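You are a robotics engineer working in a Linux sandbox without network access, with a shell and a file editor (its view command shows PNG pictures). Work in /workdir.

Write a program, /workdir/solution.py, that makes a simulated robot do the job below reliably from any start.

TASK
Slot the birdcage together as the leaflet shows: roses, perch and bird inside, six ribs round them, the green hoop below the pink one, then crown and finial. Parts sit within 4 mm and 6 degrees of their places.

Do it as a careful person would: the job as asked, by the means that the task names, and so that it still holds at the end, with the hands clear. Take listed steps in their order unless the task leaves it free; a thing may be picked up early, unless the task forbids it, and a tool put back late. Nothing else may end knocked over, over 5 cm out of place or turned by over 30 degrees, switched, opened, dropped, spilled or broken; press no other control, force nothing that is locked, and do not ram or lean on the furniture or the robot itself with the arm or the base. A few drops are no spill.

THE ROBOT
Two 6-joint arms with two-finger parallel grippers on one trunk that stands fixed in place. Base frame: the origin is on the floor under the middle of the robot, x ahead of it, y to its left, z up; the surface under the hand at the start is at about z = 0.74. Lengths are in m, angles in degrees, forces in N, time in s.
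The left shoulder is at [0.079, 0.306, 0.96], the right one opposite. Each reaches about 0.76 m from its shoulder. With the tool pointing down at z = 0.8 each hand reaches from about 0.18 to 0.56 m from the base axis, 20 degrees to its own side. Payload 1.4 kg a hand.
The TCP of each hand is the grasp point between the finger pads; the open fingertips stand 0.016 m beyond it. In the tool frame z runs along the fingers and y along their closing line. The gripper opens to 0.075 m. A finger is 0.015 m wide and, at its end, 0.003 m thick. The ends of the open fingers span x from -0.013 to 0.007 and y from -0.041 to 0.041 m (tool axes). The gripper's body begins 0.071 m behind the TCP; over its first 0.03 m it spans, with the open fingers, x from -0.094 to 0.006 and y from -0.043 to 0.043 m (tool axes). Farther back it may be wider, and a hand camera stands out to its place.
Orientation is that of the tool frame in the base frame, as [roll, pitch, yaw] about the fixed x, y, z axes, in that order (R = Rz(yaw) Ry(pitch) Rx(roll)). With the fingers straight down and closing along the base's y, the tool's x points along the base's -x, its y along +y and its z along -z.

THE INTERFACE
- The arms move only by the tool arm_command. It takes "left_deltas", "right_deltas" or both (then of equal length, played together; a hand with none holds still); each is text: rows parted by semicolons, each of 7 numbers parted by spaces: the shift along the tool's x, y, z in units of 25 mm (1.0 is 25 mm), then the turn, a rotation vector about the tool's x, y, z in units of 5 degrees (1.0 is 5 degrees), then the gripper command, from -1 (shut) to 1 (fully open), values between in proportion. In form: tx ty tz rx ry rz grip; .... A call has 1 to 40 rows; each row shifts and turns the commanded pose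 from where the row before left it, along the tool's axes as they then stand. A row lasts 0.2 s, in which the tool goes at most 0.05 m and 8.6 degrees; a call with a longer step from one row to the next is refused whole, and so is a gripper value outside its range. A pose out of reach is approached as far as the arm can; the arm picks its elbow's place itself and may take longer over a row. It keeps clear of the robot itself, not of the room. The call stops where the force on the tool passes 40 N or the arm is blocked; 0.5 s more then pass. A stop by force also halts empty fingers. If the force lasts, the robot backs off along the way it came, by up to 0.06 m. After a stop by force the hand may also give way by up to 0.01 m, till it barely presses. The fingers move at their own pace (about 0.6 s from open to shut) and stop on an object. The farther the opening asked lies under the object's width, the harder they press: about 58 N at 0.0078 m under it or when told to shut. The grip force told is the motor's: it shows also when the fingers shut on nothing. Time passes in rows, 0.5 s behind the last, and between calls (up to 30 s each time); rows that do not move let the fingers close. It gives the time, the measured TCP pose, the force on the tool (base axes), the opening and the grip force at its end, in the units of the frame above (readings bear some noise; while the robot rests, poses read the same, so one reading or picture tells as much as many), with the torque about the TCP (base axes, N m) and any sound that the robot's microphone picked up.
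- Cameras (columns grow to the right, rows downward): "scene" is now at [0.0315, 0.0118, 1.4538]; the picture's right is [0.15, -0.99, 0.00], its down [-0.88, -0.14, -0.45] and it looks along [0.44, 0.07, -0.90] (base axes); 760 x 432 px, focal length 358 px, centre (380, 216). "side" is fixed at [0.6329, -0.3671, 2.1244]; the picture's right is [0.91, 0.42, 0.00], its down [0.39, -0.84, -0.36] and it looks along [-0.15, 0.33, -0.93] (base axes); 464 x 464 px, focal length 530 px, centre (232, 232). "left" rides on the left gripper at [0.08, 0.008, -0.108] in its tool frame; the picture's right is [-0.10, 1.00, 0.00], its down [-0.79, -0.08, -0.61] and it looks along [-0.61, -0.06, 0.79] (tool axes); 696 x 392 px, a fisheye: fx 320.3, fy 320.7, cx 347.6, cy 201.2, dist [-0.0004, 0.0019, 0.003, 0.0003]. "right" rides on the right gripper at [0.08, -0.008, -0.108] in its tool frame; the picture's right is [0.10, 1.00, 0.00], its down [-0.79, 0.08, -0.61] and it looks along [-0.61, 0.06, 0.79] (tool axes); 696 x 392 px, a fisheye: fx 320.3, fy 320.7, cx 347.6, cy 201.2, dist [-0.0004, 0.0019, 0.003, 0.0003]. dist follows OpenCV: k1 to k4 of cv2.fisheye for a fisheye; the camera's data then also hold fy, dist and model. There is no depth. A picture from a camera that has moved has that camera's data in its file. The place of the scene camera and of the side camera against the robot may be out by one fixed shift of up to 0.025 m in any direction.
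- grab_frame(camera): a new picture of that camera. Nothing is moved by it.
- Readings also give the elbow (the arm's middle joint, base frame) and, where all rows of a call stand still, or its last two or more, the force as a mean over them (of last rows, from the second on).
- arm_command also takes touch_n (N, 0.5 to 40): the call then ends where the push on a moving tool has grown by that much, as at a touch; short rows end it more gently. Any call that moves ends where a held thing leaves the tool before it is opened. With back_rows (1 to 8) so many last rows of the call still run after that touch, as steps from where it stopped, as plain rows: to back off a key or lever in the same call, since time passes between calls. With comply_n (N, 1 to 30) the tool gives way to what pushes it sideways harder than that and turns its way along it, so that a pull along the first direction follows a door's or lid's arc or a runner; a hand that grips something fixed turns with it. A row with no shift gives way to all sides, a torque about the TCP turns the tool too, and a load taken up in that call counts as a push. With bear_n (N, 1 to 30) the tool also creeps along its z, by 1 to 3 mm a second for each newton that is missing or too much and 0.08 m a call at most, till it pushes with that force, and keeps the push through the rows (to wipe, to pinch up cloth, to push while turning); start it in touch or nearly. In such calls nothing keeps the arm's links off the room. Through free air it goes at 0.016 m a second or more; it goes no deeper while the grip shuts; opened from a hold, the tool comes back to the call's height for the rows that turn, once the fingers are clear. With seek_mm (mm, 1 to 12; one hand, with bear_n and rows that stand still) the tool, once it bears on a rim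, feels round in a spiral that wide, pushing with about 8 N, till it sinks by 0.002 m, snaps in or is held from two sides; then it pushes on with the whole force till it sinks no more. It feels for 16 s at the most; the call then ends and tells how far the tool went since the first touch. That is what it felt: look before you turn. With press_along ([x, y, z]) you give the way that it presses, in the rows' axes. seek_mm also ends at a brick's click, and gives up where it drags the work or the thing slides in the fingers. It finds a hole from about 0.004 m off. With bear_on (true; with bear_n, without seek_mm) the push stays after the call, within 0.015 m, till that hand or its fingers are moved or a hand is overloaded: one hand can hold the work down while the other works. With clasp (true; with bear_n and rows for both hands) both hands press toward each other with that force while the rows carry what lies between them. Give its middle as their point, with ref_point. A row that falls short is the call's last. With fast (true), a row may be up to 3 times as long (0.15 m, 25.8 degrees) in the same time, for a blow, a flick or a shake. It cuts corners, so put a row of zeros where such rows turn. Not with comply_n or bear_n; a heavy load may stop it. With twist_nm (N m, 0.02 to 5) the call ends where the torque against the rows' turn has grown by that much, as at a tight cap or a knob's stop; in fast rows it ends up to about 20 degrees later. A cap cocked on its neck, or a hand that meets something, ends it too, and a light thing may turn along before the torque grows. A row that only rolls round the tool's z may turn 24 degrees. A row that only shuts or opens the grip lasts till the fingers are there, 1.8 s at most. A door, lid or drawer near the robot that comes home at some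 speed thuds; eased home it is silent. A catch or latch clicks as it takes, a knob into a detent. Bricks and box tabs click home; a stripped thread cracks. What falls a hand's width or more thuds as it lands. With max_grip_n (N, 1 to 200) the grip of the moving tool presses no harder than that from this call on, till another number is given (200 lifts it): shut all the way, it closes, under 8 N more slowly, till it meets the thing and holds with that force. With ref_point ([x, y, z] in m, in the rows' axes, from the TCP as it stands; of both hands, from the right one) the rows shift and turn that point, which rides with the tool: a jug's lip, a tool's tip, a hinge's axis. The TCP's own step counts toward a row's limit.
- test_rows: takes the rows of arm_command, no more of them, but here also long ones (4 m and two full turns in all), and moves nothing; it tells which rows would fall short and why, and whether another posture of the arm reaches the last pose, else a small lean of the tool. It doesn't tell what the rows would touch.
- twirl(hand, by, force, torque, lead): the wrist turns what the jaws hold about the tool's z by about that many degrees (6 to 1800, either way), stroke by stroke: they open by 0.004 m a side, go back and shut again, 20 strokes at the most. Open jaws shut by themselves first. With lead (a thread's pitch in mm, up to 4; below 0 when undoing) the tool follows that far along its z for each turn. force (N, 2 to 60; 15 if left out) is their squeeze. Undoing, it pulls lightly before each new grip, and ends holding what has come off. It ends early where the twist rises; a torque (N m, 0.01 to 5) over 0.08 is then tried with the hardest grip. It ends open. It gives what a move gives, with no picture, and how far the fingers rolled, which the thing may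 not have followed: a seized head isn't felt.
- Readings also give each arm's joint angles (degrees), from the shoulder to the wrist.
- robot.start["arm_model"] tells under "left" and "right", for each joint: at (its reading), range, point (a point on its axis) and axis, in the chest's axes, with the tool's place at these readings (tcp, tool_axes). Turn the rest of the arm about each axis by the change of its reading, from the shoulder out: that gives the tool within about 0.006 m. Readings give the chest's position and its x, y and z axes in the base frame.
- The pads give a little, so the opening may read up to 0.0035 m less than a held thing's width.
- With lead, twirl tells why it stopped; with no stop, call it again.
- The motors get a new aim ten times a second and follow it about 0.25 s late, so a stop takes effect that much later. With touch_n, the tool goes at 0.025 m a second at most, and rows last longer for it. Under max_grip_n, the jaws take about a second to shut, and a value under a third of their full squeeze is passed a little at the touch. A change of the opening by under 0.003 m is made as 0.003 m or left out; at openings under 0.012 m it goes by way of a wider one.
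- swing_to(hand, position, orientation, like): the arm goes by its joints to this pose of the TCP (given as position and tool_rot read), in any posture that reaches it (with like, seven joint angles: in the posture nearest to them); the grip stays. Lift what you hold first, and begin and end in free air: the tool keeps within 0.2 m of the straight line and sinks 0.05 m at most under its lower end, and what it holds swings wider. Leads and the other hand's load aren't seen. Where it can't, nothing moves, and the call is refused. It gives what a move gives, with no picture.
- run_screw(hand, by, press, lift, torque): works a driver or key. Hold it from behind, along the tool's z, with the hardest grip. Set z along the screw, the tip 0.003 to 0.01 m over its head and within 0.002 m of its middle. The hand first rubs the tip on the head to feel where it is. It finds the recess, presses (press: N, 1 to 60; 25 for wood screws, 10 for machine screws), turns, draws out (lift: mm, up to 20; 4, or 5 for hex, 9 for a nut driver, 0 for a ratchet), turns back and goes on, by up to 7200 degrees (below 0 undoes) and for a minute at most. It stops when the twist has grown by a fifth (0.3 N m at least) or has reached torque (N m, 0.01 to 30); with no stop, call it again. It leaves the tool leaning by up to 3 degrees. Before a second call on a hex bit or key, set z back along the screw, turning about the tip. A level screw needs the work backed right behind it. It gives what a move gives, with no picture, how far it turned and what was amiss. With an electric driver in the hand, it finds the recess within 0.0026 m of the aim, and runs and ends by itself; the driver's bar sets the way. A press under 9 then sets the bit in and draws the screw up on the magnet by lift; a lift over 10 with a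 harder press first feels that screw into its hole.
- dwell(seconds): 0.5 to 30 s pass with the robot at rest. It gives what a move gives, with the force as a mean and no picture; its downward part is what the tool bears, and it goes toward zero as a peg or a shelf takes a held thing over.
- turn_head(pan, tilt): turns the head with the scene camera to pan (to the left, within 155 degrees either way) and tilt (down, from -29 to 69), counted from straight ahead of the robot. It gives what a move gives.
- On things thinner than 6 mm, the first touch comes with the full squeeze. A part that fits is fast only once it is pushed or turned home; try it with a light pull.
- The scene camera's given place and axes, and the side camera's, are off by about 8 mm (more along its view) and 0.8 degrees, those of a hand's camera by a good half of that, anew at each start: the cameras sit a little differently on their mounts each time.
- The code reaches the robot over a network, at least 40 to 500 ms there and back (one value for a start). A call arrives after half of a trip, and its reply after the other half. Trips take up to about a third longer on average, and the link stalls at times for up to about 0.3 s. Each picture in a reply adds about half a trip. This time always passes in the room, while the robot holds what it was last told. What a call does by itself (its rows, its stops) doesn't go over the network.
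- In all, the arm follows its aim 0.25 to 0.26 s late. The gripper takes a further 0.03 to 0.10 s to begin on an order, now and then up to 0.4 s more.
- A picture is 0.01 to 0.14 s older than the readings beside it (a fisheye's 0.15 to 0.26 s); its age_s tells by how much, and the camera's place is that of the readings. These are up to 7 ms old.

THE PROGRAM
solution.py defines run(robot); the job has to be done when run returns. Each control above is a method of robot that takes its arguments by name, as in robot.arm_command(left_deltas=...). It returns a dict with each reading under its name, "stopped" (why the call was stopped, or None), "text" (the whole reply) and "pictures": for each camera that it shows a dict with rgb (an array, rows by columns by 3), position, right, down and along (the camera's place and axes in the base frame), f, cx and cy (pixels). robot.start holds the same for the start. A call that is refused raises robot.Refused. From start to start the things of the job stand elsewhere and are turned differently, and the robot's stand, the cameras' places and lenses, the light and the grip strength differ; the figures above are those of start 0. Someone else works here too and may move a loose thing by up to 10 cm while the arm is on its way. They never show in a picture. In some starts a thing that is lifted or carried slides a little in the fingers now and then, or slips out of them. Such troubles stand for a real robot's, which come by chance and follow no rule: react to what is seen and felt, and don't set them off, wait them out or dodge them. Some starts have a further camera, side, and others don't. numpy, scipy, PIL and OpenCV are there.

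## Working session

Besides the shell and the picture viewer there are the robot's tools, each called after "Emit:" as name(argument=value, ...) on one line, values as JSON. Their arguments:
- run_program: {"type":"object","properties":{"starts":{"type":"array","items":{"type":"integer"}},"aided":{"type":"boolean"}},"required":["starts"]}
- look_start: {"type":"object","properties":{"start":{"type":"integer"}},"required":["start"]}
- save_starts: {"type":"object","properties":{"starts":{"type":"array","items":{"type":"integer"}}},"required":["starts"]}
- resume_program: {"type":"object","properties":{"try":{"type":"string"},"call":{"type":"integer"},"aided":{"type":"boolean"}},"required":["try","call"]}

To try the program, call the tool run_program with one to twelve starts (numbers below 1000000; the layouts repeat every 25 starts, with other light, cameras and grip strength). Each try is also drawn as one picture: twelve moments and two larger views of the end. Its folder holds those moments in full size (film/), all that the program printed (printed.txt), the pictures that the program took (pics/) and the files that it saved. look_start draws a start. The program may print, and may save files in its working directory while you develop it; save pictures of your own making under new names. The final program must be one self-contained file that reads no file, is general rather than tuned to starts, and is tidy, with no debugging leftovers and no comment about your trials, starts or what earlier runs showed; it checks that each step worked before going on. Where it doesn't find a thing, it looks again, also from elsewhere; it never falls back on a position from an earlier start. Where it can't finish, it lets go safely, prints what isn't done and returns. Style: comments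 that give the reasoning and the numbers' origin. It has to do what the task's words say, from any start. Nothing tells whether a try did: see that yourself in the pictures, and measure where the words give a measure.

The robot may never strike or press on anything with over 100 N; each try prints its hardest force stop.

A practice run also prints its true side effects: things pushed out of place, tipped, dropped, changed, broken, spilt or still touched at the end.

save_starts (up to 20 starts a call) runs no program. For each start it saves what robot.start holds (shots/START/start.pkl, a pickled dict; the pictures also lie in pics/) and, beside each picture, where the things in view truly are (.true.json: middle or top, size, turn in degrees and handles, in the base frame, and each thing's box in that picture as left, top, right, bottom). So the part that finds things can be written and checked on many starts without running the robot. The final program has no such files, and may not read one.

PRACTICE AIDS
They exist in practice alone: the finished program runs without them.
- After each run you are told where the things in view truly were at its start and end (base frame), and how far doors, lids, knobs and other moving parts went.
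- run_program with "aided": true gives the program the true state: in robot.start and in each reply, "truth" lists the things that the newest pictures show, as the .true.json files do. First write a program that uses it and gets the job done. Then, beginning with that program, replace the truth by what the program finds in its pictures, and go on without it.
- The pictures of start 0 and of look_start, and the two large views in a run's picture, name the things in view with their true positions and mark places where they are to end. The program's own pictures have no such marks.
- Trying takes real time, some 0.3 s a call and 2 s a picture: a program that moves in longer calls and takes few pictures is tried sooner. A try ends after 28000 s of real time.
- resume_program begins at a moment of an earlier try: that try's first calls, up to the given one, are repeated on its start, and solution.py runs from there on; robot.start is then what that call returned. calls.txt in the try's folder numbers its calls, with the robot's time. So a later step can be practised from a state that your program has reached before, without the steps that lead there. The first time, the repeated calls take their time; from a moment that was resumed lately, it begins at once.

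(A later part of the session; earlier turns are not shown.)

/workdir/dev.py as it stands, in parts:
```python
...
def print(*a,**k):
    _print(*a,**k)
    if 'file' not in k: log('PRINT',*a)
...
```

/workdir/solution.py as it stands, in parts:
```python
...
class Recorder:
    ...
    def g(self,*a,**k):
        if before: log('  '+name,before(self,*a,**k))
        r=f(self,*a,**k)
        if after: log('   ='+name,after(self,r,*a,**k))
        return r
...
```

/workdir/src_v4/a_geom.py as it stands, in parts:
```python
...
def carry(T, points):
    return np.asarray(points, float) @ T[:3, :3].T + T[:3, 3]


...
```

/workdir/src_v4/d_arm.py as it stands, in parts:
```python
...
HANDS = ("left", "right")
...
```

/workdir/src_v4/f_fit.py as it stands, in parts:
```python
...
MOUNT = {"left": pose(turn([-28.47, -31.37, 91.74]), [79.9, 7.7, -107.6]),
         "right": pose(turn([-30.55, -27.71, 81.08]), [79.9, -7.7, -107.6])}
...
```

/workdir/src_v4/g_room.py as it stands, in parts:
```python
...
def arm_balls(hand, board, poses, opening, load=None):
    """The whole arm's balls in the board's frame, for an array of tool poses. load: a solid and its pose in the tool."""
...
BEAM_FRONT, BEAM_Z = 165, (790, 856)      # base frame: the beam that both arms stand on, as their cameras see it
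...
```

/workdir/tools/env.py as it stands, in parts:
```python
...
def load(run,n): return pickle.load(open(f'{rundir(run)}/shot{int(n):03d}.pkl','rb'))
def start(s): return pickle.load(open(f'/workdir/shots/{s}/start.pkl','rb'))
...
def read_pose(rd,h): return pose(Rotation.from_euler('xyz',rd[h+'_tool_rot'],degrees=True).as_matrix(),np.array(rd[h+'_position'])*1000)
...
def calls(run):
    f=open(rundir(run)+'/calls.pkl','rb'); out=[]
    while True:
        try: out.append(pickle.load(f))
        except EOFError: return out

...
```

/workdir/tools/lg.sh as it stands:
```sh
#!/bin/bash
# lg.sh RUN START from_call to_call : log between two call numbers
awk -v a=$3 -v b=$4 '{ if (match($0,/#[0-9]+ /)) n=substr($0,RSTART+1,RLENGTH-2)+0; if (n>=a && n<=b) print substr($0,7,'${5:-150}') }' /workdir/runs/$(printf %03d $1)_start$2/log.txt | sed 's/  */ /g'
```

```bash
cd /workdir; export OMP_NUM_THREADS=1 OPENBLAS_NUM_THREADS=1; cat > /tmp/t.py <<'E'
exec(open('/workdir/tools/env.py').read())
def beam(run,n,h):
    C=calls(run); r=C[n-1][2]; T=read_pose(r,h); c,ra=arm_balls(h,np.eye(4),T[None],r[h+'_grip_width']*1000); c=c[0]
    x,_,z=c.T; g=np.hypot(np.maximum(x-BEAM_FRONT,0),z-np.clip(z,*BEAM_Z))-ra
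    print(run,n,h,[(int(i-len(ra)),c[i].round().astype(int).tolist(),int(ra[i]),round(g[i])) for i in np.argsort(g)[:3]], 'cam',carry(T,MOUNT[h][:3,3]).round())
for n in (6,11): beam('17s31',n,'right')
for n in (387,409,458): beam('17s31',n,'left')
for n in (560,563,566): beam('17s31',n,'right')
E
python /tmp/t.py; tools/lg.sh 17 31 3 20 170; grep -n "test_rows" -r runs/*/calls.txt | awk -F: '{print $1}' | uniq -c; ls runs | head -40
```

```text
17s31 6 right [(-12, [182, 116, 866], 22, -3), (-11, [182, 128, 867], 22, -2), (-13, [192, 120, 889], 10, 32)] cam [185. 114. 866.]
17s31 11 right [(-12, [181, 116, 864], 22, -4), (-11, [182, 128, 866], 22, -3), (-13, [191, 119, 887], 10, 31)] cam [184. 114. 864.]
17s31 387 left [(-11, [186, -41, 863], 22, 0), (-12, [186, -53, 864], 22, 0), (-13, [191, -45, 887], 10, 30)] cam [189. -39. 863.]
17s31 409 left [(-11, [186, -39, 867], 22, 1), (-12, [185, -51, 868], 22, 1), (-13, [192, -43, 891], 10, 34)] cam [189. -37. 867.]
17s31 458 left [(-12, [186, -54, 856], 22, -1), (-11, [186, -42, 855], 22, -1), (-13, [192, -46, 878], 10, 25)] cam [189. -40. 855.]
17s31 560 right [(-12, [190, -11, 789], 22, 3), (-11, [191, 1, 790], 22, 4), (-13, [188, -8, 813], 10, 13)] cam [193. -13. 790.]
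17s31 563 right [(-12, [190, -11, 789], 22, 3), (-11, [191, 1, 790], 22, 4), (-13, [188, -8, 813], 10, 13)] cam [193. -13. 790.]
17s31 566 right [(-12, [190, -43, 794], 22, 3), (-11, [191, -31, 796], 22, 4), (-13, [189, -40, 819], 10, 14)] cam [193. -45. 795.]
 #3 shot 1 l [-4.1 1.1 -5.4 -0.1 0.3 0. ] 
 #4 shot 2 r [-9.5 6.3 -2.1 0.7 -0.2 -0.1] 
 #5 shot 3 s 
 =search lost []
FILL 0 rose t=9
 fetch [state 5] t=9
 pick rose at [-79.8 135.1 8. ] tilt 0.0 yaw 0.0: r w27 @[-2, 0, 16] 40/0/r-6 open 45 c1.2
 #6 arm r 22 F [-1. -0. -1.] w 75.0/0N 
 #7 shot 4 r [-1. -2.5 -2.9 -0.4 0.5 0.1] 
 =sight True [-78.9 135.1 8. ] tilt 0.0 yaw 0.0
 #8 arm r 3 F [-0. 0. 0.] w 44.9/0N 
 #9 arm r 3 F [-0. 0. 0.] w 44.9/0N 
 #10 arm r 3 F [-0. -1. 1.] w 44.9/0N 
 #11 arm r 12 {'touch_n': 10} F [-1. -0. 1.] w 44.9/0N 
 #12 arm r 6 F [-0. -0. -0.] w 44.9/0N 
 #13 arm r 6 F [ 1. -0. 1.] w 44.9/0N 
 #14 arm r 1 {'max_grip_n': 7} F [ 0. -0. 0.] w 0.0/11N 
 #15 arm r 1 {'max_grip_n': 200} F [0. 0. 0.] w 44.7/0N 
 #16 arm r 3 F [ 1. 2. -0.] w 44.7/0N 
PRINT Trying again, as the fingers shut to 0 mm on the rose
 audit [state 16] t=45
 fetch [state 16] t=45
 pick rose at [-78.9 135.1 8. ] tilt 0.0 yaw 0.0: r w27 @[-2, 0, 16] 40/30/r-6 open 45 c1.2
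 #17 arm r 4 F [ 0. -1. 1.] w 44.7/0N 
 #18 shot 5 r [ 0.9 -1.4 -0.7 -0.1 0.2 -0.2] 
 =sight True [-78.7 135.7 8.1] tilt 0.0 yaw 0.0
 #19 arm r 8 {'touch_n': 10} F [-2. -1. 0.] w 44.7/0N 
 #20 arm r 1 F [-1. -2. 0.] w 44.7/0N 
      1 runs/004_start1/calls.txt
      5 runs/008_start4/calls.txt
     14 runs/009_start4/calls.txt
      8 runs/009_start54/calls.txt
      5 runs/012_start13/calls.txt
002_start1
004_start1
005_start9
006_start9
007_start29
007_start4
008_start29
008_start4
008_start54
009_start29
009_start4
009_start54
010_start29
010_start4
010_start54
011_start4
011_start6
011_start7
011_start8
012_start13
012_start7
013_start13
013_start7
014_start10
014_start11
014_start12
014_start13
014_start14
014_start17
014_start22
014_start7
015_start36
015_start39
015_start42
015_start48
016_start25
016_start28
016_start30
016_start44
017_start27
```

```bash
cd /workdir; tools/lg.sh 17 31 372 400 170; echo ...;  tools/lg.sh 17 31 545 640 170 | grep -v " shot "
```

```text
 #372 arm l 4 F [-0. 1. -1.] w 14.4/58N 
 #373 shot 143 l [ 0.7 0.9 -0.4 0. -0. 0.1] 
 =measure sup 0.81 dP [ 0.1 0.6 0.3 -0.1 -0.2 -0.2] [ 9.3 -185.5 34.8] tilt 0.3 yaw 0.3
 pass_on [state 373] t=727
 insert l w14 @[-95, 0, 4] 51/-1/r-8 open 32 c1.2
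 #374 arm l 10 F [-0. 1. -0.] w 14.4/57N 
 #375 arm r 14 F [-2. -0. -0.] w 21.8/0N 
 =watch True 47/90/r-7 [ -8. -119. 207.]
 #376 shot 144 l [-0.7 -0. -0.4 0.1 -0.1 0. ] 
 #377 shot 145 r [ 0.3 0.5 1. -0.1 -0.1 0.1] 
 =measure sup 0.88 dP [ 0.2 0.3 -0.1 -0.1 0.1 -0.3] tip [-2.7 2.6] h 146.8 lean [0.1 0.2 0.3]
 #378 arm l 10 {'touch_n': 15.0} F [0. 0. 0.] w 14.4/58N 
 #379 arm l 1 F [-0. 1. 1.] w 14.4/57N 
 #380 arm l 1 F [-0. -2. 0.] w 14.4/58N 
 #381 shot 146 l [ 0.2 -0.6 -0.1 0. 0.1 -0.1] 
 #382 shot 147 r [ 0.1 -0. 0.1 -0. 0. -0. ] 
 =measure sup 0.87 dP [-0.3 0.5 0.3 -0.3 -0. -0.2] tip [ 0.6 -0.2] h 53.6 lean [0. 0. 0.2]
 push 53.58
 #383 arm l 14 F [ 1. -2. 0.] w 14.4/58N 
 #384 arm l 3 F [-0. -0. 1.] w 14.4/58N 
 #385 shot 148 l [ 0.6 0.5 0. -0. -0. 0.1] 
 #386 shot 149 r [ 0.1 0.1 -0. -0. 0. 0. ] 
 =measure sup 0.86 dP [-0.2 -0.2 0.2 0.1 -0. -0. ] tip [2.4 0.8] h 40.4 lean [-0.1 -0. 0.3]
 #387 arm l 15 {'touch_n': 20} F [-0. 1. -0.] w 14.4/58N 
 #388 shot 150 l [0.5 0.5 0.2 0. 0. 0.1] 
 #389 shot 151 r [ 0.1 0. -0. -0. 0. 0. ] 
 =measure sup 0.86 dP [ 0.1 0.1 -0.1 -0.1 0.1 0. ] tip [2.3 1.2] h 30.7 lean [0.1 0.1 0.4]
 #390 arm l 18 {'touch_n': 20} F [-3. 1. 8.] w 14.4/58N 
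 #391 shot 152 l [ 1. 0.7 1.8 0.2 -0.4 0.2] 
 #392 shot 153 r [-0. 0. 0. -0. -0. 0.] 
 =measure sup 0.84 dP [-3.4 0.7 -2.7 -0.9 -2.8 0.4] tip [13.5 0.6] h 61.5 lean [-0.1 -7.2 2.4]
 #393 arm l 15 {'touch_n': 15.0} F [-0. -0. -0.] w 14.4/58N 
 #394 arm l 4 F [ 0. -0. 0.] w 14.4/58N 
 #395 arm l 1 F [-1. 2. 1.] w 14.4/58N 
 #396 shot 154 l [-1. -0.5 -1. -0.1 0.2 -0.2] 
 #397 shot 155 r [0. 0. 0. 0. 0. 0.] 
 =measure sup 0.88 dP [-0.2 -0.7 -0.2 0.4 -0.1 -0.1] tip [-1.5 -1. ] h 52.2 lean [-0.4 0.5 -0.3]
 #398 arm l 1 F [ 0. -0. -1.] w 14.4/58N 
 #399 shot 156 l [ 0. 0.1 -0.4 0. 0. -0. ] 
 #400 shot 157 r [ 0. 0. 0. -0. -0. 0.] 
 =measure sup 0.87 dP [ 0. 0.2 -0.1 0. -0. 0. ] tip [-1.9 -1.3] h 53.4 lean [-0.4 0.5 -0.4]
...
 #545 arm r 1 F [ 0. -0. -1.] w 14.4/58N 
 #546 arm r 1 F [0. 0. 0.] w 14.4/58N 
 =measure sup 0.91 dP [-0.1 -0. 0. -0.1 -0. -0. ] tip [-1.3 0.9] h 54.4 lean [0. 0.1 0.3]
 push 54.43
 #549 arm r 11 F [-1. -0. 1.] w 14.4/58N 
 #550 arm r 3 F [0. 0. 1.] w 14.4/57N 
 =measure sup 0.89 dP [-0.2 0.1 0.4 -0.1 0.1 -0. ] tip [1.8 0.8] h 39.0 lean [0. 0.3 0.4]
 #553 arm r 15 {'touch_n': 20} F [-1. -0. 3.] w 14.4/58N 
 =measure sup 0.84 dP [ 0.1 0.2 -0.2 -0.2 -0. -0.1] tip [1.9 0.5] h 0.4 lean [ 0. -0.5 0.1]
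 #556 arm r 2 F [0. 1. 2.] w 14.4/58N 
 =measure sup 0.83 dP [-0.1 -0.3 0.1 0. 0. 0. ] tip [1.1 0. ] h 0.5 lean [ 0.2 -0.5 0.1]
 #559 arm r 1 {'max_grip_n': 200} F [-1. -0. -1.] w 32.3/0N 
 #560 arm r 4 F [ 1. -0. -1.] w 32.3/0N 
 =refit green hoop sup 0.88 n 326 off [ 1. 0.2 59.9] tilt 0.0 yaw -179.7
 =verify green hoop off [1. 0.3]
FILL 12 pink hoop t=1064
 fetch [state 562] t=1064
 pick pink hoop at [ 11. -366.4 8.8] tilt 0.8 yaw 0.2: r w14 @[-89, 0, 5] 31/0/r-5 open 32 c2.4
 #563 arm r 19 F [ 0. 1. -1.] w 32.3/0N 
 =sight True [ 9. -364.7 8.3] tilt 1.2 yaw 0.3
 #565 arm r 37 F [ 0. -0. -1.] w 32.3/0N 
 #566 arm r 37 F [ 0. 2. -1.] w 32.3/0N 
 #567 arm r 34 F [-1. 1. 1.] w 32.3/0N 
 #568 arm r 8 {'touch_n': 10} F [-2. 0. 1.] w 32.3/0N 
 #569 arm r 1 {'max_grip_n': 200} F [-0. 1. 2.] w 14.6/58N 
 #570 arm r 4 F [ 0. 0. -1.] w 14.6/58N 
 =measure sup 0.89 dP [-0.7 0.9 -0.4 -1. -0.8 0.2] [ 8.1 -362.3 34.9] tilt 0.4 yaw 0.6
 pass_on [state 571] t=1084
 insert r w15 @[-90, 0, 5] 31/0/r-5 open 33 c1.1
 #572 arm r 15 F [-1. -2. -2.] w 0.0/41N stopped in row 11 (right hand): the held thing left the tool; the commanded pose is now the measured one
PRINT Trying again, as the right hand was stopped on its way: stopped in row 11 (right hand): the held thing left the tool; the commanded pose is now the measured one
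 #573 arm r 1 {'max_grip_n': 200} F [-0. 1. 1.] w 20.0/0N 
 search pink hoop
 #574 arm l 13 F [2. 0. 2.] w 32.5/0N 
 #575 arm r 9 F [-0. 1. -0.] w 20.0/0N 
 =search lost []
 audit [state 578] t=1098
 #579 arm l 19 F [-2. 2. 0.] w 32.5/0N 
 =watch True 0/27/r0 [-92. 11. 162.]
 #581 arm r 12 F [-3. -2. -2.] w 20.0/0N 
 =watch True 12/44/r-2 [ 41. -88. 206.]
 =refit rose sup 0.86 n 51 off [-0.1 -0.2 -1.2] 0.10
 =refit rose sup 0.85 n 39 off [ 0.1 0.2 -0.7] 1.70
 =refit rose sup 0.82 n 67 off [ 0.8 -0.3 -0.6] 0.10
 =refit perch sup 0.88 n 41 off [ 0.6 1. -1.9] 1.00
 =refit bird sup 0.95 n 170 off [ 1.8 -0.4 -1.7] 1.40
 =refit rib sup 0.69 n 193 off [ 0.4 -0.2 0.5] 0.40
 =refit rib sup 0.70 n 197 off [-0.2 0.6 0.3] 0.70
 =refit rib sup 0.73 n 211 off [0.4 1.3 0.5] 0.20
 =refit rib sup 0.64 n 273 off [0.6 0.8 0.6] 0.80
 =refit rib sup 0.63 n 219 off [ 1.1 -0.2 0.3] 0.30
 =refit rib sup 0.74 n 192 off [ 0.8 -1.1 0.3] 0.80
 =refit green hoop sup 0.77 n 440 off [ 0.9 -1.1 0.2] 0.50
 fetch [state 582] t=1116
 pick pink hoop at [ 58.7 -182.6 5.7] tilt 3.7 yaw 178.7: r w14 @[-89, 0, 5] 31/-2/r-5 open 32 c2.1
 #583 arm r 12 F [ 1. 0. -0.] w 32.1/0N 
 =sight True [ 57.1 -183.3 5.5] tilt 3.5 yaw 178.4
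 #585 arm r 1 F [ 0. -1. 1.] w 32.1/0N 
 #586 arm r 8 {'touch_n': 10} F [-0. 1. 1.] w 32.1/0N 
 #587 arm r 1 {'max_grip_n': 200} F [1. 1. 0.] w 14.6/58N 
 #588 arm r 4 F [ 1. -1. -2.] w 14.6/58N 
 =measure sup 0.89 dP [ 0.6 0.4 0.2 -0.2 -0. -0.2] [ 56.5 -182.6 33.7] tilt 3.6 yaw 178.8
 pass_on [state 589] t=1135
 insert r w15 @[88, 0, 4] 35/-1/r-6 open 33 c3.0
 #590 arm l 19 F [1. 0. 1.] w 32.5/0N 
 #591 arm r 11 F [-1. -1. -1.] w 0.0/44N stopped in row 6 (right hand): the held thing left the tool; the commanded pose is now the measured one
PRINT Trying again, as the right hand was stopped on its way: stopped in row 6 (right hand): the held thing left the tool; the commanded pose is now the measured one
 #592 arm r 1 {'max_grip_n': 200} F [-0. 1. -0.] w 20.0/0N 
 search pink hoop
 #593 arm r 7 F [ 0. 0. -1.] w 20.0/0N 
 =search lost []
 audit [state 596] t=1148
 #597 arm l 19 F [-1. 0. 0.] w 32.5/0N 
 =watch True 0/-100/r0 [-92. 12. 164.]
 #599 arm r 12 F [-3. -1. -1.] w 20.0/0N 
 =watch True 12/44/r-2 [ 45. -87. 204.]
 =refit rose sup 0.81 n 59 off [-0.3 -0.1 -1.4] 0.10
 =refit rose sup 0.83 n 40 off [ 0.1 0. -0.6] 1.60
 =refit rose sup 0.90 n 70 off [ 1.1 -0.5 -0.4] 0.30
 =refit perch sup 0.85 n 33 off [ 0.6 0.6 -1.6] 1.00
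 =refit bird sup 0.94 n 163 off [ 1.7 -0.4 -1.6] 1.70
 =refit rib sup 0.68 n 196 off [ 0.1 -0.3 0.5] 0.40
 =refit rib sup 0.68 n 205 off [-0.3 0.5 0.5] 0.90
 =refit rib sup 0.75 n 216 off [0.3 1.2 0.3] 0.10
 =refit rib sup 0.66 n 268 off [0.8 0.5 0.6] 0.20
 =refit rib sup 0.65 n 233 off [ 0.8 -0.3 0.5] 0.20
 =refit rib sup 0.74 n 201 off [ 0.5 -1.1 0.4] 0.80
 =refit green hoop sup 0.75 n 445 off [ 0.8 -1.1 0.4] 0.90
 fetch [state 600] t=1166
 pick pink hoop at [ -16.8 -183.8 8.2] tilt 4.1 yaw -1.3: r w14 @[-86, 0, 9] 1/136/r0 open 32 c2.6
 #601 arm r 10 F [-0. 1. 0.] w 32.1/0N 
 =sight True [ -18.3 -183.6 7.5] tilt 2.6 yaw -1.0
 #603 arm r 1 F [ 2. 1. -1.] w 32.1/0N 
 #604 arm r 8 {'touch_n': 10} F [-2. -1. 0.] w 32.1/0N 
 #605 arm r 1 F [-2. -1. -0.] w 32.1/0N 
 #606 arm r 1 {'max_grip_n': 200} F [-2. 0. -0.] w 14.6/58N 
 #607 arm r 4 F [ 1. 1. -0.] w 14.6/58N 
 =measure sup 0.85 dP [-0.7 -0. 1.8 0.6 0.6 -0.2] [ -17.6 -184. 33.8] tilt 2.1 yaw -0.7
 pass_on [state 608] t=1186
 hand_over giver 55/62/r-7 [ -35. -135. 84.] taker l w14 @[-90, 0, 3] 26/-24/r-1 open 32 c1.5 c4.1
 #609 arm l 19 F [1. 0. 1.] w 32.5/0N 
 #610 arm r 19 F [-1. -0. 1.] w 14.6/58N 
 #611 arm l 20 F [-1. 1. -1.] w 32.5/0N 
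 =measure sup 0.84 dP [-0.5 0.7 -0.2 -1. -0.7 -0.2] [-47.8 -65.6 140.6] tilt 58.5 yaw 110.3 axis -118
 #614 arm l 8 {'touch_n': 10} F [ 1. -0. 1.] w 32.5/0N 
 #615 arm l 1 {'max_grip_n': 200} F [-1. -1. 1.] w 14.6/58N 
 #616 arm r 1 {'max_grip_n': 200} F [-0. -1. 0.] w 32.5/0N 
 #617 arm r 4 F [ 0. 2. -1.] w 32.5/0N 
 =measure sup 0.83 dP [-0.6 0.5 1.6 -0.7 0.4 -0.1] [-47.3 -65.3 141.1] tilt 59.1 yaw 111.5 axis -118
 #620 arm r 15 F [-1. 0. -1.] w 32.5/0N 
 pass_on [state 620] t=1221
 insert l w15 @[91, -1, 3] 60/-1/r-9 open 33 c1.2
 #621 arm l 17 F [ 1. -1. 0.] w 14.6/58N 
 #622 arm r 13 F [-1. -0. -1.] w 32.5/0N 
 =watch True 36/90/r-6 [ -8. -96. 254.]
 =measure sup 0.92 dP [-0.1 -0.1 0.1 0.3 -0.1 -0. ] tip [-0.6 2. ] h 88.6 lean [ 0.5 0.6 -0.5]
 #625 arm l 8 {'touch_n': 15.0} F [-1. 1. 0.] w 14.6/58N 
 #626 arm l 1 F [-0. 0. 1.] w 14.6/58N 
 #627 arm l 1 F [ 0. -1. -0.] w 14.6/58N 
 =measure sup 0.89 dP [ 0.3 0.6 -0.4 -0.3 -0. 0.1] tip [-0.8 0. ] h 25.8 lean [ 0.2 -0.1 0.2]
 push 25.82
 #630 arm l 13 F [ 0. -2. -1.] w 14.6/58N 
 #631 arm l 3 F [0. 1. 0.] w 14.6/59N 
 =measure sup 0.89 dP [ 0. 0.1 0. 0. 0. -0.1] tip [-1.3 0.7] h 11.6 lean [ 0.3 -0. 0.1]
 #634 arm l 6 {'touch_n': 20} F [-1. 1. 1.] w 14.6/58N 
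 =measure sup 0.88 dP [ 0.1 -0. -0.2 0.2 -0.1 0.1] tip [-0.6 -0. ] h 0.2 lean [-0.1 -0.4 0. ]
 #637 arm l 1 {'max_grip_n': 200} F [-0. -0. 1.] w 32.5/0N 
 #638 arm l 4 F [-0. 0. -1.] w 32.5/0N 
 =refit pink hoop sup 0.90 n 435 off [ -0.7 -0.1 113.2] tilt 0.3 yaw 180.0
 =verify pink hoop off [0.7 0.3]
FILL 13 crown t=1256
 fetch [state 640] t=1256
 pick crown at [-218. -242.8 0. ] tilt 0.0 yaw 0.0: r w55 @[0, 0, 10] 30/180/r5 open 73 c3.0
```

```bash
cd /workdir; export OMP_NUM_THREADS=1 OPENBLAS_NUM_THREADS=1; cat > /tmp/t.py <<'E'
exec(open('/workdir/tools/env.py').read())
names=['u.4','u.7','elb','f.2','f.4','f.6','f.8','wri','y35','y62']
def gaps(r):
    (a,ra),(b,rb)=(arm_balls(x,np.eye(4),read_pose(r,x)[None],30) for x in HANDS); return cdist(a[0],b[0])-ra[:,None]-rb,ra,a[0]
def nm(i,n,ra): return names[i-n+10] if i>=n-10 else 'cam' if ra[i]==22 else 'cyl' if ra[i]==32 else 'body' if ra[i]==16 else 'fin'
def show(r):
    g,ra,_=gaps(r); n=len(ra); out={}
    for k in np.argsort(g,axis=None)[:4000]:
        i,j=np.unravel_index(k,g.shape); out.setdefault((nm(i,n,ra),nm(j,n,ra)),round(g[i,j]))
    return ' '.join('%s-%s:%d'%(*k,v) for k,v in list(out.items())[:7])
for run,ns in (('17s46',(352,355,369,427,473,491,551,577,580,240,264)),('15s36',(607,)),('17s33',(234,)),('17s53',(149,))):
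    C=calls(run)
    for n in ns: print(run,n,show(C[n-1][2]))
print('closest link pairs in all runs')
rows=[]
for d in sorted(glob.glob('/workdir/runs/01[1567]_start*')):
    run=str(int(d.split('/')[-1][:3]))+'s'+d.split('start')[1]
    if run=='17s46': continue
    for n,(name,k,r) in enumerate(calls(run),1):
        if name=='arm_command':
            g,ra,_=gaps(r); rows.append((g[-10:,-10:].min(),min(g[-10:,:-10].min(),g[:-10,-10:].min()),run,n,r))
for col in (0,1):
    seen=set()
    for row in sorted(rows,key=lambda x:x[col]):
        if (row[2],row[3]//30) in seen: continue
        seen.add((row[2],row[3]//30)); print(col,row[2],row[3],show(row[4]))
        if len(seen)>9: break
print('reading - true, tool below 900 and x<380')
for d in sorted(glob.glob('/workdir/runs/01[67]_start*')):
    E={h:[] for h in HANDS}
    for f in sorted(glob.glob(d+'/shot*.pkl'))[::2]:
        s=pickle.load(open(f,'rb'))
        if s['tool'] is not None and s['located']:
            R=read_pose(s['read'],s['cam']); m=MOUNT[s['cam']][:3,3]; a,b=carry(R,m),carry(s['board']@s['tool'],m)
            if a[0]<300 and a[2]<950: E[s['cam']].append(a-b)
    print(d[-11:],*[(np.mean(E[h],0).round().astype(int).tolist(),np.min(E[h],0).round().astype(int)[[0,2]].tolist()) for h in HANDS if E[h]])
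E
python /tmp/t.py
```

```text
17s46 352 y62-f.4:11 y62-f.2:18 y62-f.6:25 y35-f.4:41 y62-elb:44 y35-f.2:49 y35-f.6:50
17s46 355 y62-f.4:11 y62-f.2:18 y62-f.6:25 y35-f.4:41 y62-elb:44 y35-f.2:49 y35-f.6:50
17s46 369 y62-f.2:22 y62-f.4:22 y62-elb:41 y62-f.6:41 y35-f.4:51 y35-f.2:53 y35-f.6:65
17s46 427 y62-f.2:25 y62-f.4:28 y62-elb:41 y62-f.6:48 y35-f.2:56 y35-f.4:57 body-f.6:69
17s46 473 y62-f.2:25 y62-f.4:32 y62-elb:37 y62-f.6:55 y35-f.2:56 y35-f.4:60 y35-elb:67
17s46 491 y62-f.2:27 y62-f.4:35 y62-elb:39 y62-f.6:58 y35-f.2:58 y35-f.4:63 y35-elb:69
17s46 551 y62-f.2:25 y62-f.4:30 y62-elb:39 y62-f.6:53 y35-f.2:56 y35-f.4:59 y35-elb:68
17s46 577 y62-f.2:23 y62-f.4:30 y62-elb:37 y62-f.6:52 y35-f.2:54 y35-f.4:58 y35-elb:67
17s46 580 y62-f.2:23 y62-f.4:29 y62-elb:37 y62-f.6:52 y35-f.2:54 y35-f.4:57 y35-elb:67
17s46 240 cam-u.7:-4 fin-u.7:18 cam-elb:28 cam-u.4:30 fin-elb:46 fin-u.4:54 body-elb:64
17s46 264 cam-u.7:-3 fin-u.7:17 cam-elb:29 cam-u.4:30 fin-elb:45 fin-u.4:53 body-elb:63
15s36 607 cam-y62:-9 cam-y35:16 fin-fin:23 fin-y62:28 fin-body:44 cam-cyl:47 body-fin:48
17s33 234 fin-cam:27 body-cam:47 fin-fin:52 body-fin:71 cyl-cam:74 fin-body:92 cyl-fin:100
17s53 149 y62-cam:23 body-cam:30 fin-fin:38 cam-fin:39 body-fin:42 y35-cam:44 fin-cam:49
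closest link pairs in all runs
0 15s36 629 y62-f.8:6 y62-f.6:16 y62-wri:20 y35-f.8:33 fin-body:33 y35-f.6:38 fin-fin:47
0 15s39 172 y62-f.2:9 y62-u.7:11 y62-f.4:17 y62-elb:24 fin-body:26 y35-u.7:32 fin-fin:33
0 15s48 54 y62-y35:10 y62-wri:11 y62-y62:13 y62-cyl:19 y35-wri:38 y35-y35:40 y62-f.8:42
0 17s41 343 y62-f.6:14 wri-f.6:19 y62-f.4:20 y62-cam:25 wri-f.4:25 y62-fin:30 y35-f.6:32
0 16s30 204 f.8-y62:15 wri-y62:18 body-fin:31 f.6-y62:33 fin-fin:34 body-body:38 cyl-body:41
0 17s31 599 y62-f.6:17 y62-f.4:24 y62-cam:26 wri-f.6:28 wri-f.4:33 y62-fin:36 y62-f.8:36
0 16s30 154 y62-f.2:18 y62-f.4:22 wri-f.2:28 wri-f.4:32 y62-elb:35 y35-f.2:38 y35-f.4:40
0 17s27 148 wri-f.6:23 wri-f.4:26 y62-f.6:38 wri-f.8:45 wri-f.2:45 y62-f.8:48 y62-f.4:50
0 17s31 603 y62-wri:25 y62-f.8:25 y62-f.6:44 y35-f.8:49 body-wri:50 y35-wri:50 fin-cyl:52
0 17s47 148 u.4-y62:25 u.7-y62:36 u.4-y35:46 u.7-y35:66 u.4-cyl:76 elb-y62:83 f.2-y62:89
1 15s36 611 cam-y62:-9 cam-y35:16 fin-fin:24 fin-y62:27 fin-body:44 cam-cyl:47 body-fin:47
1 16s25 497 y62-fin:-9 y62-body:9 y35-fin:9 body-fin:14 fin-fin:21 y35-body:30 y62-cyl:37
1 16s25 467 y62-fin:5 body-fin:23 y62-body:24 fin-fin:28 y35-fin:28 y35-body:46 y62-cyl:56
1 15s36 32 fin-y62:8 body-y62:28 fin-y35:31 body-y35:48 cyl-y62:60 fin-cyl:64 fin-body:68
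1 11s6 30 fin-y62:9 fin-y35:22 body-y62:28 fin-cam:31 fin-cyl:37 body-y35:42 fin-fin:44
1 17s27 463 body-y62:11 fin-y62:28 cyl-y62:34 body-y35:39 fin-body:46 fin-y35:51 fin-fin:52
1 17s31 585 body-y62:13 fin-y35:20 body-y35:20 fin-y62:22 y62-y62:26 fin-cyl:34 body-cyl:41
1 16s30 15 fin-fin:13 fin-y62:13 body-y62:25 fin-body:27 fin-y35:31 body-y35:47 fin-cyl:52
1 15s42 28 fin-wri:14 fin-y62:18 fin-y35:30 body-wri:31 fin-cyl:45 fin-f.8:50 body-f.8:57
1 17s53 198 fin-y62:15 body-y62:34 fin-y35:35 body-y35:54 fin-cyl:55 cyl-y62:61 fin-body:67
reading - true, tool below 900 and x<380
016_start25 ([4, -5, 0], [-7, -5]) ([8, -3, 3], [1, -2])
016_start28 ([-2, 1, -1], [-4, -1]) ([-7, 10, 5], [-8, 2])
016_start30 ([17, 7, 1], [9, -1]) ([4, 11, 1], [-5, -3])
016_start44 ([-17, 10, 1], [-20, -1]) ([-10, 18, 1], [-17, -3])
017_start27 ([3, -9, 7], [-3, -3]) ([9, -2, 1], [-3, -2])
017_start31 ([-17, -25, 10], [-19, 3]) ([-11, 3, 3], [-21, -10])
017_start33 ([-2, -8, 3], [-2, 1]) ([-10, -5, 4], [-18, 0])
017_start41 ([11, 6, 2], [9, -2]) ([8, 5, 1], [6, -2])
017_start46 ([4, -18, -1], [2, -4]) ([-8, -10, 2], [-12, -13])
017_start47 ([4, 2, 4], [3, 1]) ([-1, 7, 2], [-7, -4])
017_start49 ([-4, 4, 0], [-10, -4])
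017_start53 ([1, -4, 3], [1, 3]) ([-1, 6, 2], [-6, 1])
```

```bash
cd /workdir; grep -rhi "short" runs/*/printed.txt runs/*/log.txt 2>/dev/null | cut -c1-420 | sed 's/[0-9.-]\+/N/g' | sort | uniq -c | sort -rn | head -20; python - <<'E'
import pickle
f=open('/workdir/runs/017_start46/calls.pkl','rb')
for i in range(236): c=pickle.load(f)
print(c[2])
print(pickle.load(open('/workdir/shots/3/start.pkl','rb'))['text'][:1500])
E
```

```text
      6    N plate x N N N right  row N (row N: the arm would meet the robot's body; short by N m and N degrees; no clear posture reaches the last pose from here; it does 
      2    N plate z N right  row N (row N: the arm would meet the robot's body; short by N m and N degrees; no clear posture reaches the last pose from here; it does 
      2    N plate tcp right  row N (row N: the arm would meet the robot's body; short by N m and N degrees; no clear posture reaches the last pose from here)
      2    N plate N right hand would fall short: row N (row N: the arm would meet the robot's body; short by N m and N degrees; no clear posture reaches the last pose from here; it does with the tool turned by [N, N, N] degrees about the base axes)
      1 right hand would fall short: row N (row N: the arm can't take that pose from this posture; short by N m and N degrees; no clear posture reaches the last pose from here; it does with the tool turned by [N, N, N] degrees about the base axes)
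      1   N BEAM tiltN side mine x>= N reach [ N N N] right  row N (row N: the arm would meet the robot's body; short by N m and N degrees; no clear posture r
      1   N BEAM tiltN back mine x>= N reach [N N N] right  row N, N, N (row N: joint N at its end (N is at the shoulder); short by N m and N degrees; no cl
      1   N BEAM side mine x>= N reach [N N N] right  row N (row N: the arm would meet the robot's body; short by N m and N degrees; no clear posture r
      1   N BEAM cam to robot mine x>= N reach [N N N] right  row N (row N: the arm would meet the robot's body; short by N m and N degrees; no clear posture r
      1   N BEAM back to robot mine x>= N reach [N N N] right  row N (row N: the arm would meet the robot's body; short by N m and N degrees; no clear posture r
      1    N plate z N right  row N (row N: the arm would meet the robot's body; short by N m and N degrees; no clear posture reaches the last pose from here; it does w
      1    N plate x N N N right  row N (row N: the arm would meet the robot's body; short by N m and N degrees; no clear posture reaches the last pose from here; it does w
      1    N plate tcp right  row N (row N: joint N at its end (N is at the shoulder); short by N m and N degrees; no clear posture reaches the last pose from here)
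      1    N plate N right hand would fall short: row N (row N: the arm would meet the robot's body; short by N m and N degrees; no clear posture reaches the last pose from here)
{'stopped': None, 'clock': 499.6, 'left_position': [-0.0664, -0.316, 1.2315], 'left_tool_rot': [63.8, 26.2, -46.7], 'left_wrist_force': [-0.6, 0.7, 0.4], 'left_ft_torque': [0.01, -0.01, -0.01], 'left_grip_width': 0.0032, 'left_grip_force': 56.0, 'left_joint angles': [98.3, 29.5, 0.0, 82.7, -47.8, 66.1, -50.3], 'left_elbow': [0.0379, 0.1521, 1.19], 'left hand out of reach, approached as far as the arm can': "row 5 (row 5: the arm would meet the robot's body; short by 0.009 m and 1.0 degrees)", 'right_position': [0.4386, -0.0202, 0.9597], 'right_tool_rot': [-179.4, 34.4, -148.4], 'right_wrist_force': [-0.1, 0.2, 0.3], 'right_ft_torque': [0.03, -0.01, -0.02], 'right_grip_width': 0.0224, 'right_grip_force': 0.0, 'right_joint angles': [37.4, 22.3, 0.0, 86.2, 37.2, 93.8, 4.7], 'right_elbow': [0.1559, -0.227, 1.204], "left joints allow a turn about the tool's z of": [0.0, -160.0], 'chest position': [0.0, -0.0001, 0.9602], 'chest axes': [[1.0, 0.0, 0.0], [0.0, 1.0, 0.0], [0.0, 0.0, 1.0]], 'head pan, tilt': [-2.3, 64.5]}
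clock: 0.0
left_position: [0.2624, 0.4601, 0.9741]
left_tool_rot: [179.5, -0.1, -179.8]
left_wrist_force: [-0.9, -0.2, 0.9]
left_ft_torque: [0.05, 0.01, -0.02]
left_grip_width: 0.0749
left_grip_force: 0.1
left_joint angles: [-32.8, 4.6, 0.0, 101.2, 74.1, 90.4, -32.6]
left_elbow: [0.0942, 0.322, 1.2232]
right_position: [0.347, -0.1905, 0.9744]
right_tool_rot: [-179.9, 0.2, -179.9]
right_wrist_force: [0.5, 0.5, -0.1]
right_ft_torque: [0.0, 0.02, -0.02]
right_grip_width: 0.0749
right_grip_force: 0.0
right_joint angles: [18.4, 16.6, 0.0, 86.7, 76.4, 90.1, 18.3]
right_elbow: [0.151, -0.27, 1.2129]
chest position: [0.0, 0.0, 0.9599]
chest axes: [[1.0, 0.0, 0.0], [0.0, 1.0, 0.0], [0.0, 0.0, 1.0]]
head pan, tilt: [1.1, 58.1]
```

```bash
cd /workdir; awk '$1>=1380 && $1<=2560' runs/017_start27/log.txt | grep -vE " shot | arm " | cut -c1-170; echo; echo ==== 53; awk '/FILL 4/,/FILL 5/' runs/017_start53/log.txt | grep -vE " shot | arm " | cut -c1-170
```

```text
 1383    =refit rib sup 0.65 n 287 off  [50.5 29.2 25.3] tilt 0.4 yaw 30.6
 1383    =verify rib off [0.3 0.8]
 1383 FILL 6 rib t=394
 1383   fetch  [state 188] t=394
 1384   pick rib at [-13.8 328.6  20.2] tilt 0.2 yaw -179.5: l w12.5 @[2, -10, 60] 60/-89/r9 open 30.5 c2.8
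 1413    =sight True [-14.6 328.6  20.1] tilt 0.6 yaw 178.0
 1436    =measure sup 0.66 dP [ 0.4 -0.1 -1.3 -0.7 -0.4  0.7] [-13.8 329.4  49.2] tilt 0.2 yaw 177.1
 1436   pass_on  [state 195] t=414
 1437   put_down 
 1438   set_down l wNone @None 30/-60/r-5 open 29.4 c-0.3
 1522    =measure sup 0.88 dP [ 0.  -0.8 -0.4  0.5 -0.   0.7] [128.3  82.9  19.9] tilt 89.7 yaw 28.7 axis 119
 1541    =sight True [129.1  82.7   2.7] tilt 89.2 yaw 28.7 axis 119
 1541   fetch  [state 202] t=446
 1542   pick rib at [129.1  82.7   2.7] tilt 89.2 yaw 28.7 axis 119: l w18 @[5, -10, 24] 29/-56/r-5 open 36.0 c3.7
 1550    =sight True [128.   84.6   4. ] tilt 89.6 yaw 28.6 axis 119
 1566 PRINT Trying again, as the fingers shut to 0 mm on the rib
 1566   audit  [state 209] t=456
 1592    =watch True 24/-75/r-4 [-28. 107. 240.]
 1604    =watch True 36/45/r-6 [-34. -25. 151.]
 1607    =refit rose sup 0.89 n 60 off [ 0.1  0.4 -0.4] 1.00
 1607    =refit rose sup 0.87 n 73 off [ 0.  -0.7 -0.5] 1.80
 1608    =refit rose sup 0.88 n 90 off [ 0.5  0.5 -0.8] 0.50
 1608    =refit perch sup 0.92 n 90 off [ 0.2 -0.5 -1.8] 0.70
 1608    =refit bird sup 0.85 n 198 off [ 1.1 -1.4 -1.2] 2.60
 1608    =refit rib sup 0.69 n 137 off [0.2 0.1 0.4] 0.20
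 1608   fetch  [state 213] t=473
 1610   pick rib at [128.   84.6   4. ] tilt 89.6 yaw 28.6 axis 119: l w12.5 @[2, -9, 60] 15/-50/r-3 open 30.5 c4.7
 1663    =sight True [139.6  88.9   3.7] tilt 88.6 yaw 33.3 axis 123
 1663   fetch  [state 216] t=493
 1664   pick rib at [139.6  88.9   3.7] tilt 88.6 yaw 33.3 axis 123: l w12.5 @[2, -9, 60] 15/-32/r-2 open 30.5 c4.8
 1675    =sight True [139.7  88.7   3.7] tilt 87.9 yaw 33.1 axis 123
 1705    =measure sup 0.85 dP [-0.1 -1.2 -0.1  0.4 -0.8  1.4] [139.7  86.6  33.6] tilt 88.8 yaw 31.6 axis 122
 1705   pass_on  [state 223] t=503
 1706   hand_over giver 55/-98/r0 [-27.   0. 234.] taker r w4 @[-6, 0, 115] 59/-2/r6 open 22 c2.6 c6.7
 1832    =measure sup 0.69 dP [-1.5 -0.8  1.4  5.6 -1.  -0.8] tip [ -9.6 -14.5] h 192.3 lean [-109.7   20.2  121.4]
 1871    =measure sup 0.70 dP [ 1.2 -0.6  0.2  0.4  1.9 -0.1] tip [-11.6 -14.1] h 192.7 lean [-110.4   20.1  121.1]
 1885   pass_on  [state 237] t=555
 1887   hand_over giver 75/82/r-10 [-89. 239. 124.] taker l w4 @[-2, 0, 52] 32/-99/r5 open 22 c0.0 c2.9
 1945    =measure sup 0.56 dP [-1.9  0.1 -0.9 -0.1 -1.4  0.6] [-76.3 326.6  44.2] tilt 44.3 yaw 81.0 axis -98
 1983    =measure sup 0.98 dP [ 0.3 -0.9 -0.2  0.7 -0.1  0.4] [-75.6 325.5  47. ] tilt 44.5 yaw 83.2 axis -99
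 2009   pass_on  [state 249] t=587
 2009   hand_over giver 55/-58/r0 [-34. 240. 234.] taker r w4 @[-8, 0, 115] 90/31/r-6 open 22 c2.7 c9.1
 2058    =measure sup 0.58 dP [-1.1  1.  -0.3 -0.8 -0.  -0.3] [ 16.1 254.9 222.6] tilt 81.1 yaw 103.2 axis -161
 2102    =measure sup 0.54 dP [ 1.  -0.4 -1.   0.   0.6 -1.2] [ 18.9 254.1 221.5] tilt 80.4 yaw 101.7 axis -162
 2117   pass_on  [state 262] t=616
 2117   insert r w4 @[-8, 0, 114] 16/-30/r-3 open 22 c1.9
 2183    =watch True 60/0/r-9 [ -19. -122.   93.]
 2191    =measure sup 0.67 dP [ 0.6  0.9  1.3 -0.3  0.6  0.9] tip [-0.9  4.1] h 24.4 lean [ 1.   0.3 -0.7]
 2208    =measure sup 0.65 dP [ 0.1  0.1 -0.  -0.   0.1  0.3] tip [-0.3 -1.3] h 21.4 lean [-0.   0.1 -0.4]
 2226    =measure sup 0.65 dP [ 0.1  0.  -0.1 -0.  -0.  -0.1] tip [1.  0.1] h 21.0 lean [ 0.  -0.1  0.1]
 2227   push 21.03
 2272    =measure sup 0.73 dP [-0.2  0.3 -0.  -0.1 -0.1  0.2] tip [0.2 0.5] h 0.3 lean [ 0.2 -0.2  0.1]
 2298    =refit rib sup 0.69 n 294 off  [ 50.4 -28.5  25.6] tilt 0.1 yaw -29.8
 2298    =verify rib off [0.7 0.2]
 2298 FILL 7 rib t=656
 2298   fetch  [state 285] t=656
 2299   pick rib at [-13.8 144.8  20. ] tilt 0.4 yaw -179.9: r w4 @[1, 0, 70] 45/0/r-7 open 22.0 c1.1
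 2347    =sight True [-13.6 145.6  20. ] tilt 0.6 yaw -179.1
 2367    =measure sup 0.91 dP [-1.1 -0.4 -0.1  0.8 -0.3  0.1] [-13.5 144.8  48. ] tilt 0.7 yaw -179.6
 2367   pass_on  [state 292] t=680
 2367   insert r w4 @[0, 0, 69] 45/90/r-7 open 22 c1.1
 2410    =watch True 60/0/r-9 [-84. -69. 100.]
 2418    =measure sup 0.63 dP [ 1.3  0.  -1.5 -0.3  0.7 -0.1] tip [-0.9 -3.3] h 27.8 lean [-1.   0.6  0.2]
 2437    =measure sup 0.63 dP [ 0.2 -0.1  0.2  0.2 -0.   0.1] tip [ 0.2 -0.6] h 19.1 lean [ 0.  -0.1 -0.2]
 2438   push 19.12
 2477    =measure sup 0.65 dP [-0.4  0.1  0.2 -0.2 -0.1 -0. ] tip [0.5 0.7] h 0.1 lean [ 0.8  0.1 -0.5]
 2506    =refit rib sup 0.58 n 312 off  [  0.4 -57.5  25.4] tilt 0.0 yaw -89.6
 2506    =verify rib off [0.6 0.4]
 2506 FILL 8 rib t=713
 2506   fetch  [state 309] t=713
 2506   pick rib at [-14.  190.6  20.2] tilt 0.3 yaw -179.5: r w4 @[1, 0, 70] 45/0/r-7 open 22.0 c1.1
 2547    =sight True [-12.8 192.   20.2] tilt 0.8 yaw -178.8

==== 53
  919 FILL 4 bird t=260
  919   fetch  [state 115] t=260
  922   pick bird at [-112.   206.1   17.5] tilt 113.8 yaw -142.0 axis 130: l w2 @[-22, 6, 16] 25/-64/r3 open 20 c4.5
  952    =sight True [-112.8  207.    19.4] tilt 119.2 yaw -145.0 axis 131
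  994    =measure sup 0.77 dP [-1.1 -1.2  3.2 -2.8 -1.7 -3.5] [-111.2  206.6   44.5] tilt 115.5 yaw -141.2 axis 134
  994   pass_on  [state 122] t=283
  994   insert l w2 @[-21, 9, 15] 92/1/r-3 open 20 c8.0
 1064    =watch True 12/75/r-2 [-64.  35. 136.]
 1074    =measure sup 0.78 dP [ 0.2  0.  -0.4  0.  -1.3  0.2] tip [-2.8 -0.5] h 16.4 lean [ -0.5  -0.7 163.5]
 1074    =refit perch sup 0.87 n 128 off [-0.2 -0.1 -1.3] 0.20
 1094    =measure sup 0.77 dP [-0.1 -0.1  0.1 -0.6 -1.  -0. ] tip [-0.1  0.2] h 8.1 lean [ -1.   -0.6 164.2]
 1095    =refit perch sup 0.93 n 124 off [ 0.6 -0.4 -1.3] 0.50
 1109    =measure sup 0.77 dP [ 0.1  0.2 -0.1  0.4  0.7  0.1] tip [-1.4  0.9] h 10.2 lean [ -0.1  -0.4 164.7]
 1109    =refit perch sup 0.86 n 128 off [ 1.1 -0.8 -1.5] 1.10
 1129    =measure sup 0.78 dP [ 0.1 -0.1 -0.2 -0.1 -0.1 -0.1] tip [-1.3  0.4] h 8.4 lean [  0.5   0.4 164.9]
 1130    =refit perch sup 0.90 n 124 off [ 1.1 -0.6 -1.5] 0.90
 1143    =measure sup 0.77 dP [-0.1  0.1  0.3  0.2  0.4 -0.1] tip [-1.1  0.9] h 10.0 lean [  1.    0.5 165.3]
 1143    =refit perch sup 0.87 n 129 off [ 1.4 -0.9 -1.4] 0.80
 1155    =measure sup 0.76 dP [ 0.1  0.1 -0.1 -0.1 -0.  -0. ] tip [ 0.2 -0.3] h 12.2 lean [ -0.    0.7 165.3]
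 1155    =refit perch sup 0.84 n 134 off [ 1.1 -0.6 -1.6] 0.50
 1155   push 12.36
 1218    =measure sup 0.75 dP [ 0.1 -0.1 -0.2 -0.4 -0.3  0. ] tip [ 2.7 -0.2] h 9.9 lean [ -2.3   0.7 165.1]
 1219    =refit perch sup 0.91 n 136 off [ 1.3 -1.  -1.4] 0.50
 1236    =measure sup 0.77 dP [-0.1 -0.1  0.2  0.1 -0.3 -0. ] tip [0.9 0.1] h 11.2 lean [ -0.   -0.3 164.8]
 1236    =refit perch sup 0.85 n 134 off [ 1.4 -0.9 -1.5] 0.40
 1236   push 11.27
 1295    =measure sup 0.75 dP [ 0.2  0.2 -0.3  0.   0.3  0.1] tip [ 0.5 -1.8] h 10.4 lean [ -0.3   0.6 165.1]
 1296    =refit perch sup 0.84 n 139 off [ 1.2 -1.1 -1.4] 0.30
 1296   push 10.34
 1364    =measure sup 0.76 dP [-0.1 -0.1  0.1 -0.2 -0.3 -0.1] tip [ 1.3 -2.2] h 10.1 lean [ -2.    1.7 164.7]
 1364    =refit perch sup 0.90 n 138 off [ 1.1 -0.9 -1.4] 0.10
 1379    =measure sup 0.76 dP [-0.1 -0.   0.2 -0.  -0.2 -0. ] tip [0.5 0.7] h 11.0 lean [ -0.3   0.3 164.7]
 1379    =refit perch sup 0.82 n 131 off [ 1.5 -1.  -1.5] 0.20
 1379   push 11.03
 1417    =measure sup 0.75 dP [ 0.3 -0.  -0.2  0.8  1.2  0.5] tip [1.4 0.8] h 0.6 lean [  1.2   0.2 165.5]
 1418    =refit perch sup 0.85 n 134 off [ 2.8 -1.2 -1. ] 1.60
 1444    =refit bird sup 0.80 n 305 off  [-0.1  1.  74.8] tilt 1.0 yaw 96.4
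 1444   fetch  [state 176] t=378
 1446   pick bird at [-0.1  1.  74.8] tilt 1.0 yaw 96.4: r w22 @[-2, 0, 13] 61/97/r-9 open 40 c2.1
 1490    =sight True [ 0.1  1.5 75.2] tilt 2.5 yaw 96.1
 1514    =measure sup 0.84 dP [-0.5  0.1 -0.7  0.3  0.2  0.2] tip [-3.1  1. ] h 28.5 lean [ -0.7   4.  165.6]
 1514   pass_on  [state 185] t=408
 1514   insert r w22 @[-1, 0, 13] 64/-24/r-9 open 40 c6.4
 1541    =watch True 60/-90/r-9 [-129.  167.  164.]
 1548    =measure sup 0.71 dP [ 0.1  0.  -0.  -0.  -0.4  0.1] tip [-1.  1.] h 21.0 lean [-0.2 -0.2 45.3]
 1549    =refit perch sup 0.84 n 171 off [ 0.6 -0.2 -1.3] 0.70
 1563    =measure sup 0.72 dP [-0.1  0.   0.2 -0.  -0.   0.1] tip [ 0.7 -0.5] h 10.4 lean [-0.1  0.  44.9]
 1564    =refit perch sup 0.89 n 173 off [ 0.5 -0.2 -1.3] 0.90
 1564   push 10.51
 1597    =measure sup 0.67 dP [-0.   0.1 -0.2 -0.2  0.9  0.2] tip [1.1 1.1] h 1.2 lean [ 0.6 -0.1 44.8]
 1597    =refit perch sup 0.86 n 169 off [ 1.2 -0.6 -0.9] 2.30
 1616    =refit bird sup 0.85 n 157 off  [ 0.9 -0.1 75.2] tilt 0.9 yaw -26.0
 1616   fetch  [state 200] t=434
 1617   pick bird at [ 0.9 -0.1 75.2] tilt 0.9 yaw -26.0: l w23 @[6, 0, 18] 62/5/r-8 open 41 c2.5
 1643    =sight True [ 0.8  0.4 75.2] tilt 1.9 yaw -25.4
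 1673    =measure sup 0.77 dP [-0.3 -0.2 -0.2  1.3  0.3 -0.2] tip [-3.5  0.6] h 26.9 lean [ 1.6  1.8 43.9]
 1673   pass_on  [state 209] t=454
 1673   insert l w23 @[6, 0, 17] 64/-39/r-8 open 41 c1.5
 1701    =watch True 36/60/r-6 [ 45. -71. 166.]
 1709    =measure sup 0.73 dP [-0.7 -0.1  1.1 -1.3 -1.4 -0.9] tip [ 0.7 -0.5] h 20.1 lean [-1.5 -0.8  1.3]
 1710    =refit perch sup 0.87 n 200 off [ 0.7 -0.6 -0.9] 0.70
 1724    =measure sup 0.65 dP [ 0.  -0.  -0.   0.4  0.1  0.1] tip [0.6 0.1] h 10.8 lean [-0.1  0.  -0.4]
 1724    =refit perch sup 0.87 n 200 off [ 0.5 -0.4 -1.2] 1.00
 1724   push 11.05
 1764    =measure sup 0.65 dP [-0.1 -0.1 -0.   0.2 -0.1 -0.3] tip [ 1.2 -1.9] h 0.8 lean [-0.6 -0.  -0.6]
 1764    =refit perch sup 0.95 n 180 off [ 0.8 -1.  -1.1] 2.40
 1788    =refit bird sup 0.81 n 196 off  [ 1.3 -2.3 75.1] tilt 1.2 yaw -70.6
 1788    =verify bird off [1.3 1.4]
 1788   audit  [state 224] t=478
 1796    =watch True 36/-45/r-6 [-42.  31. 140.]
 1804    =watch True 24/45/r-4 [ 37. -70. 138.]
 1807    =refit rose sup 0.90 n 76 off [ 0.2  0.2 -0.7] 2.20
 1807    =refit rose sup 0.85 n 79 off [-0.4  0.1 -0.5] 1.70
 1808    =refit rose sup 0.83 n 111 off [ 0.3  0.1 -0.9] 1.10
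 1808    =refit perch sup 0.96 n 122 off [ 0.3 -0.4 -1.1] 0.70
 1808    =refit bird sup 0.87 n 214 off [ 1.1 -1.6 -1.3] 1.80
 1808 FILL 5 rib t=485
```

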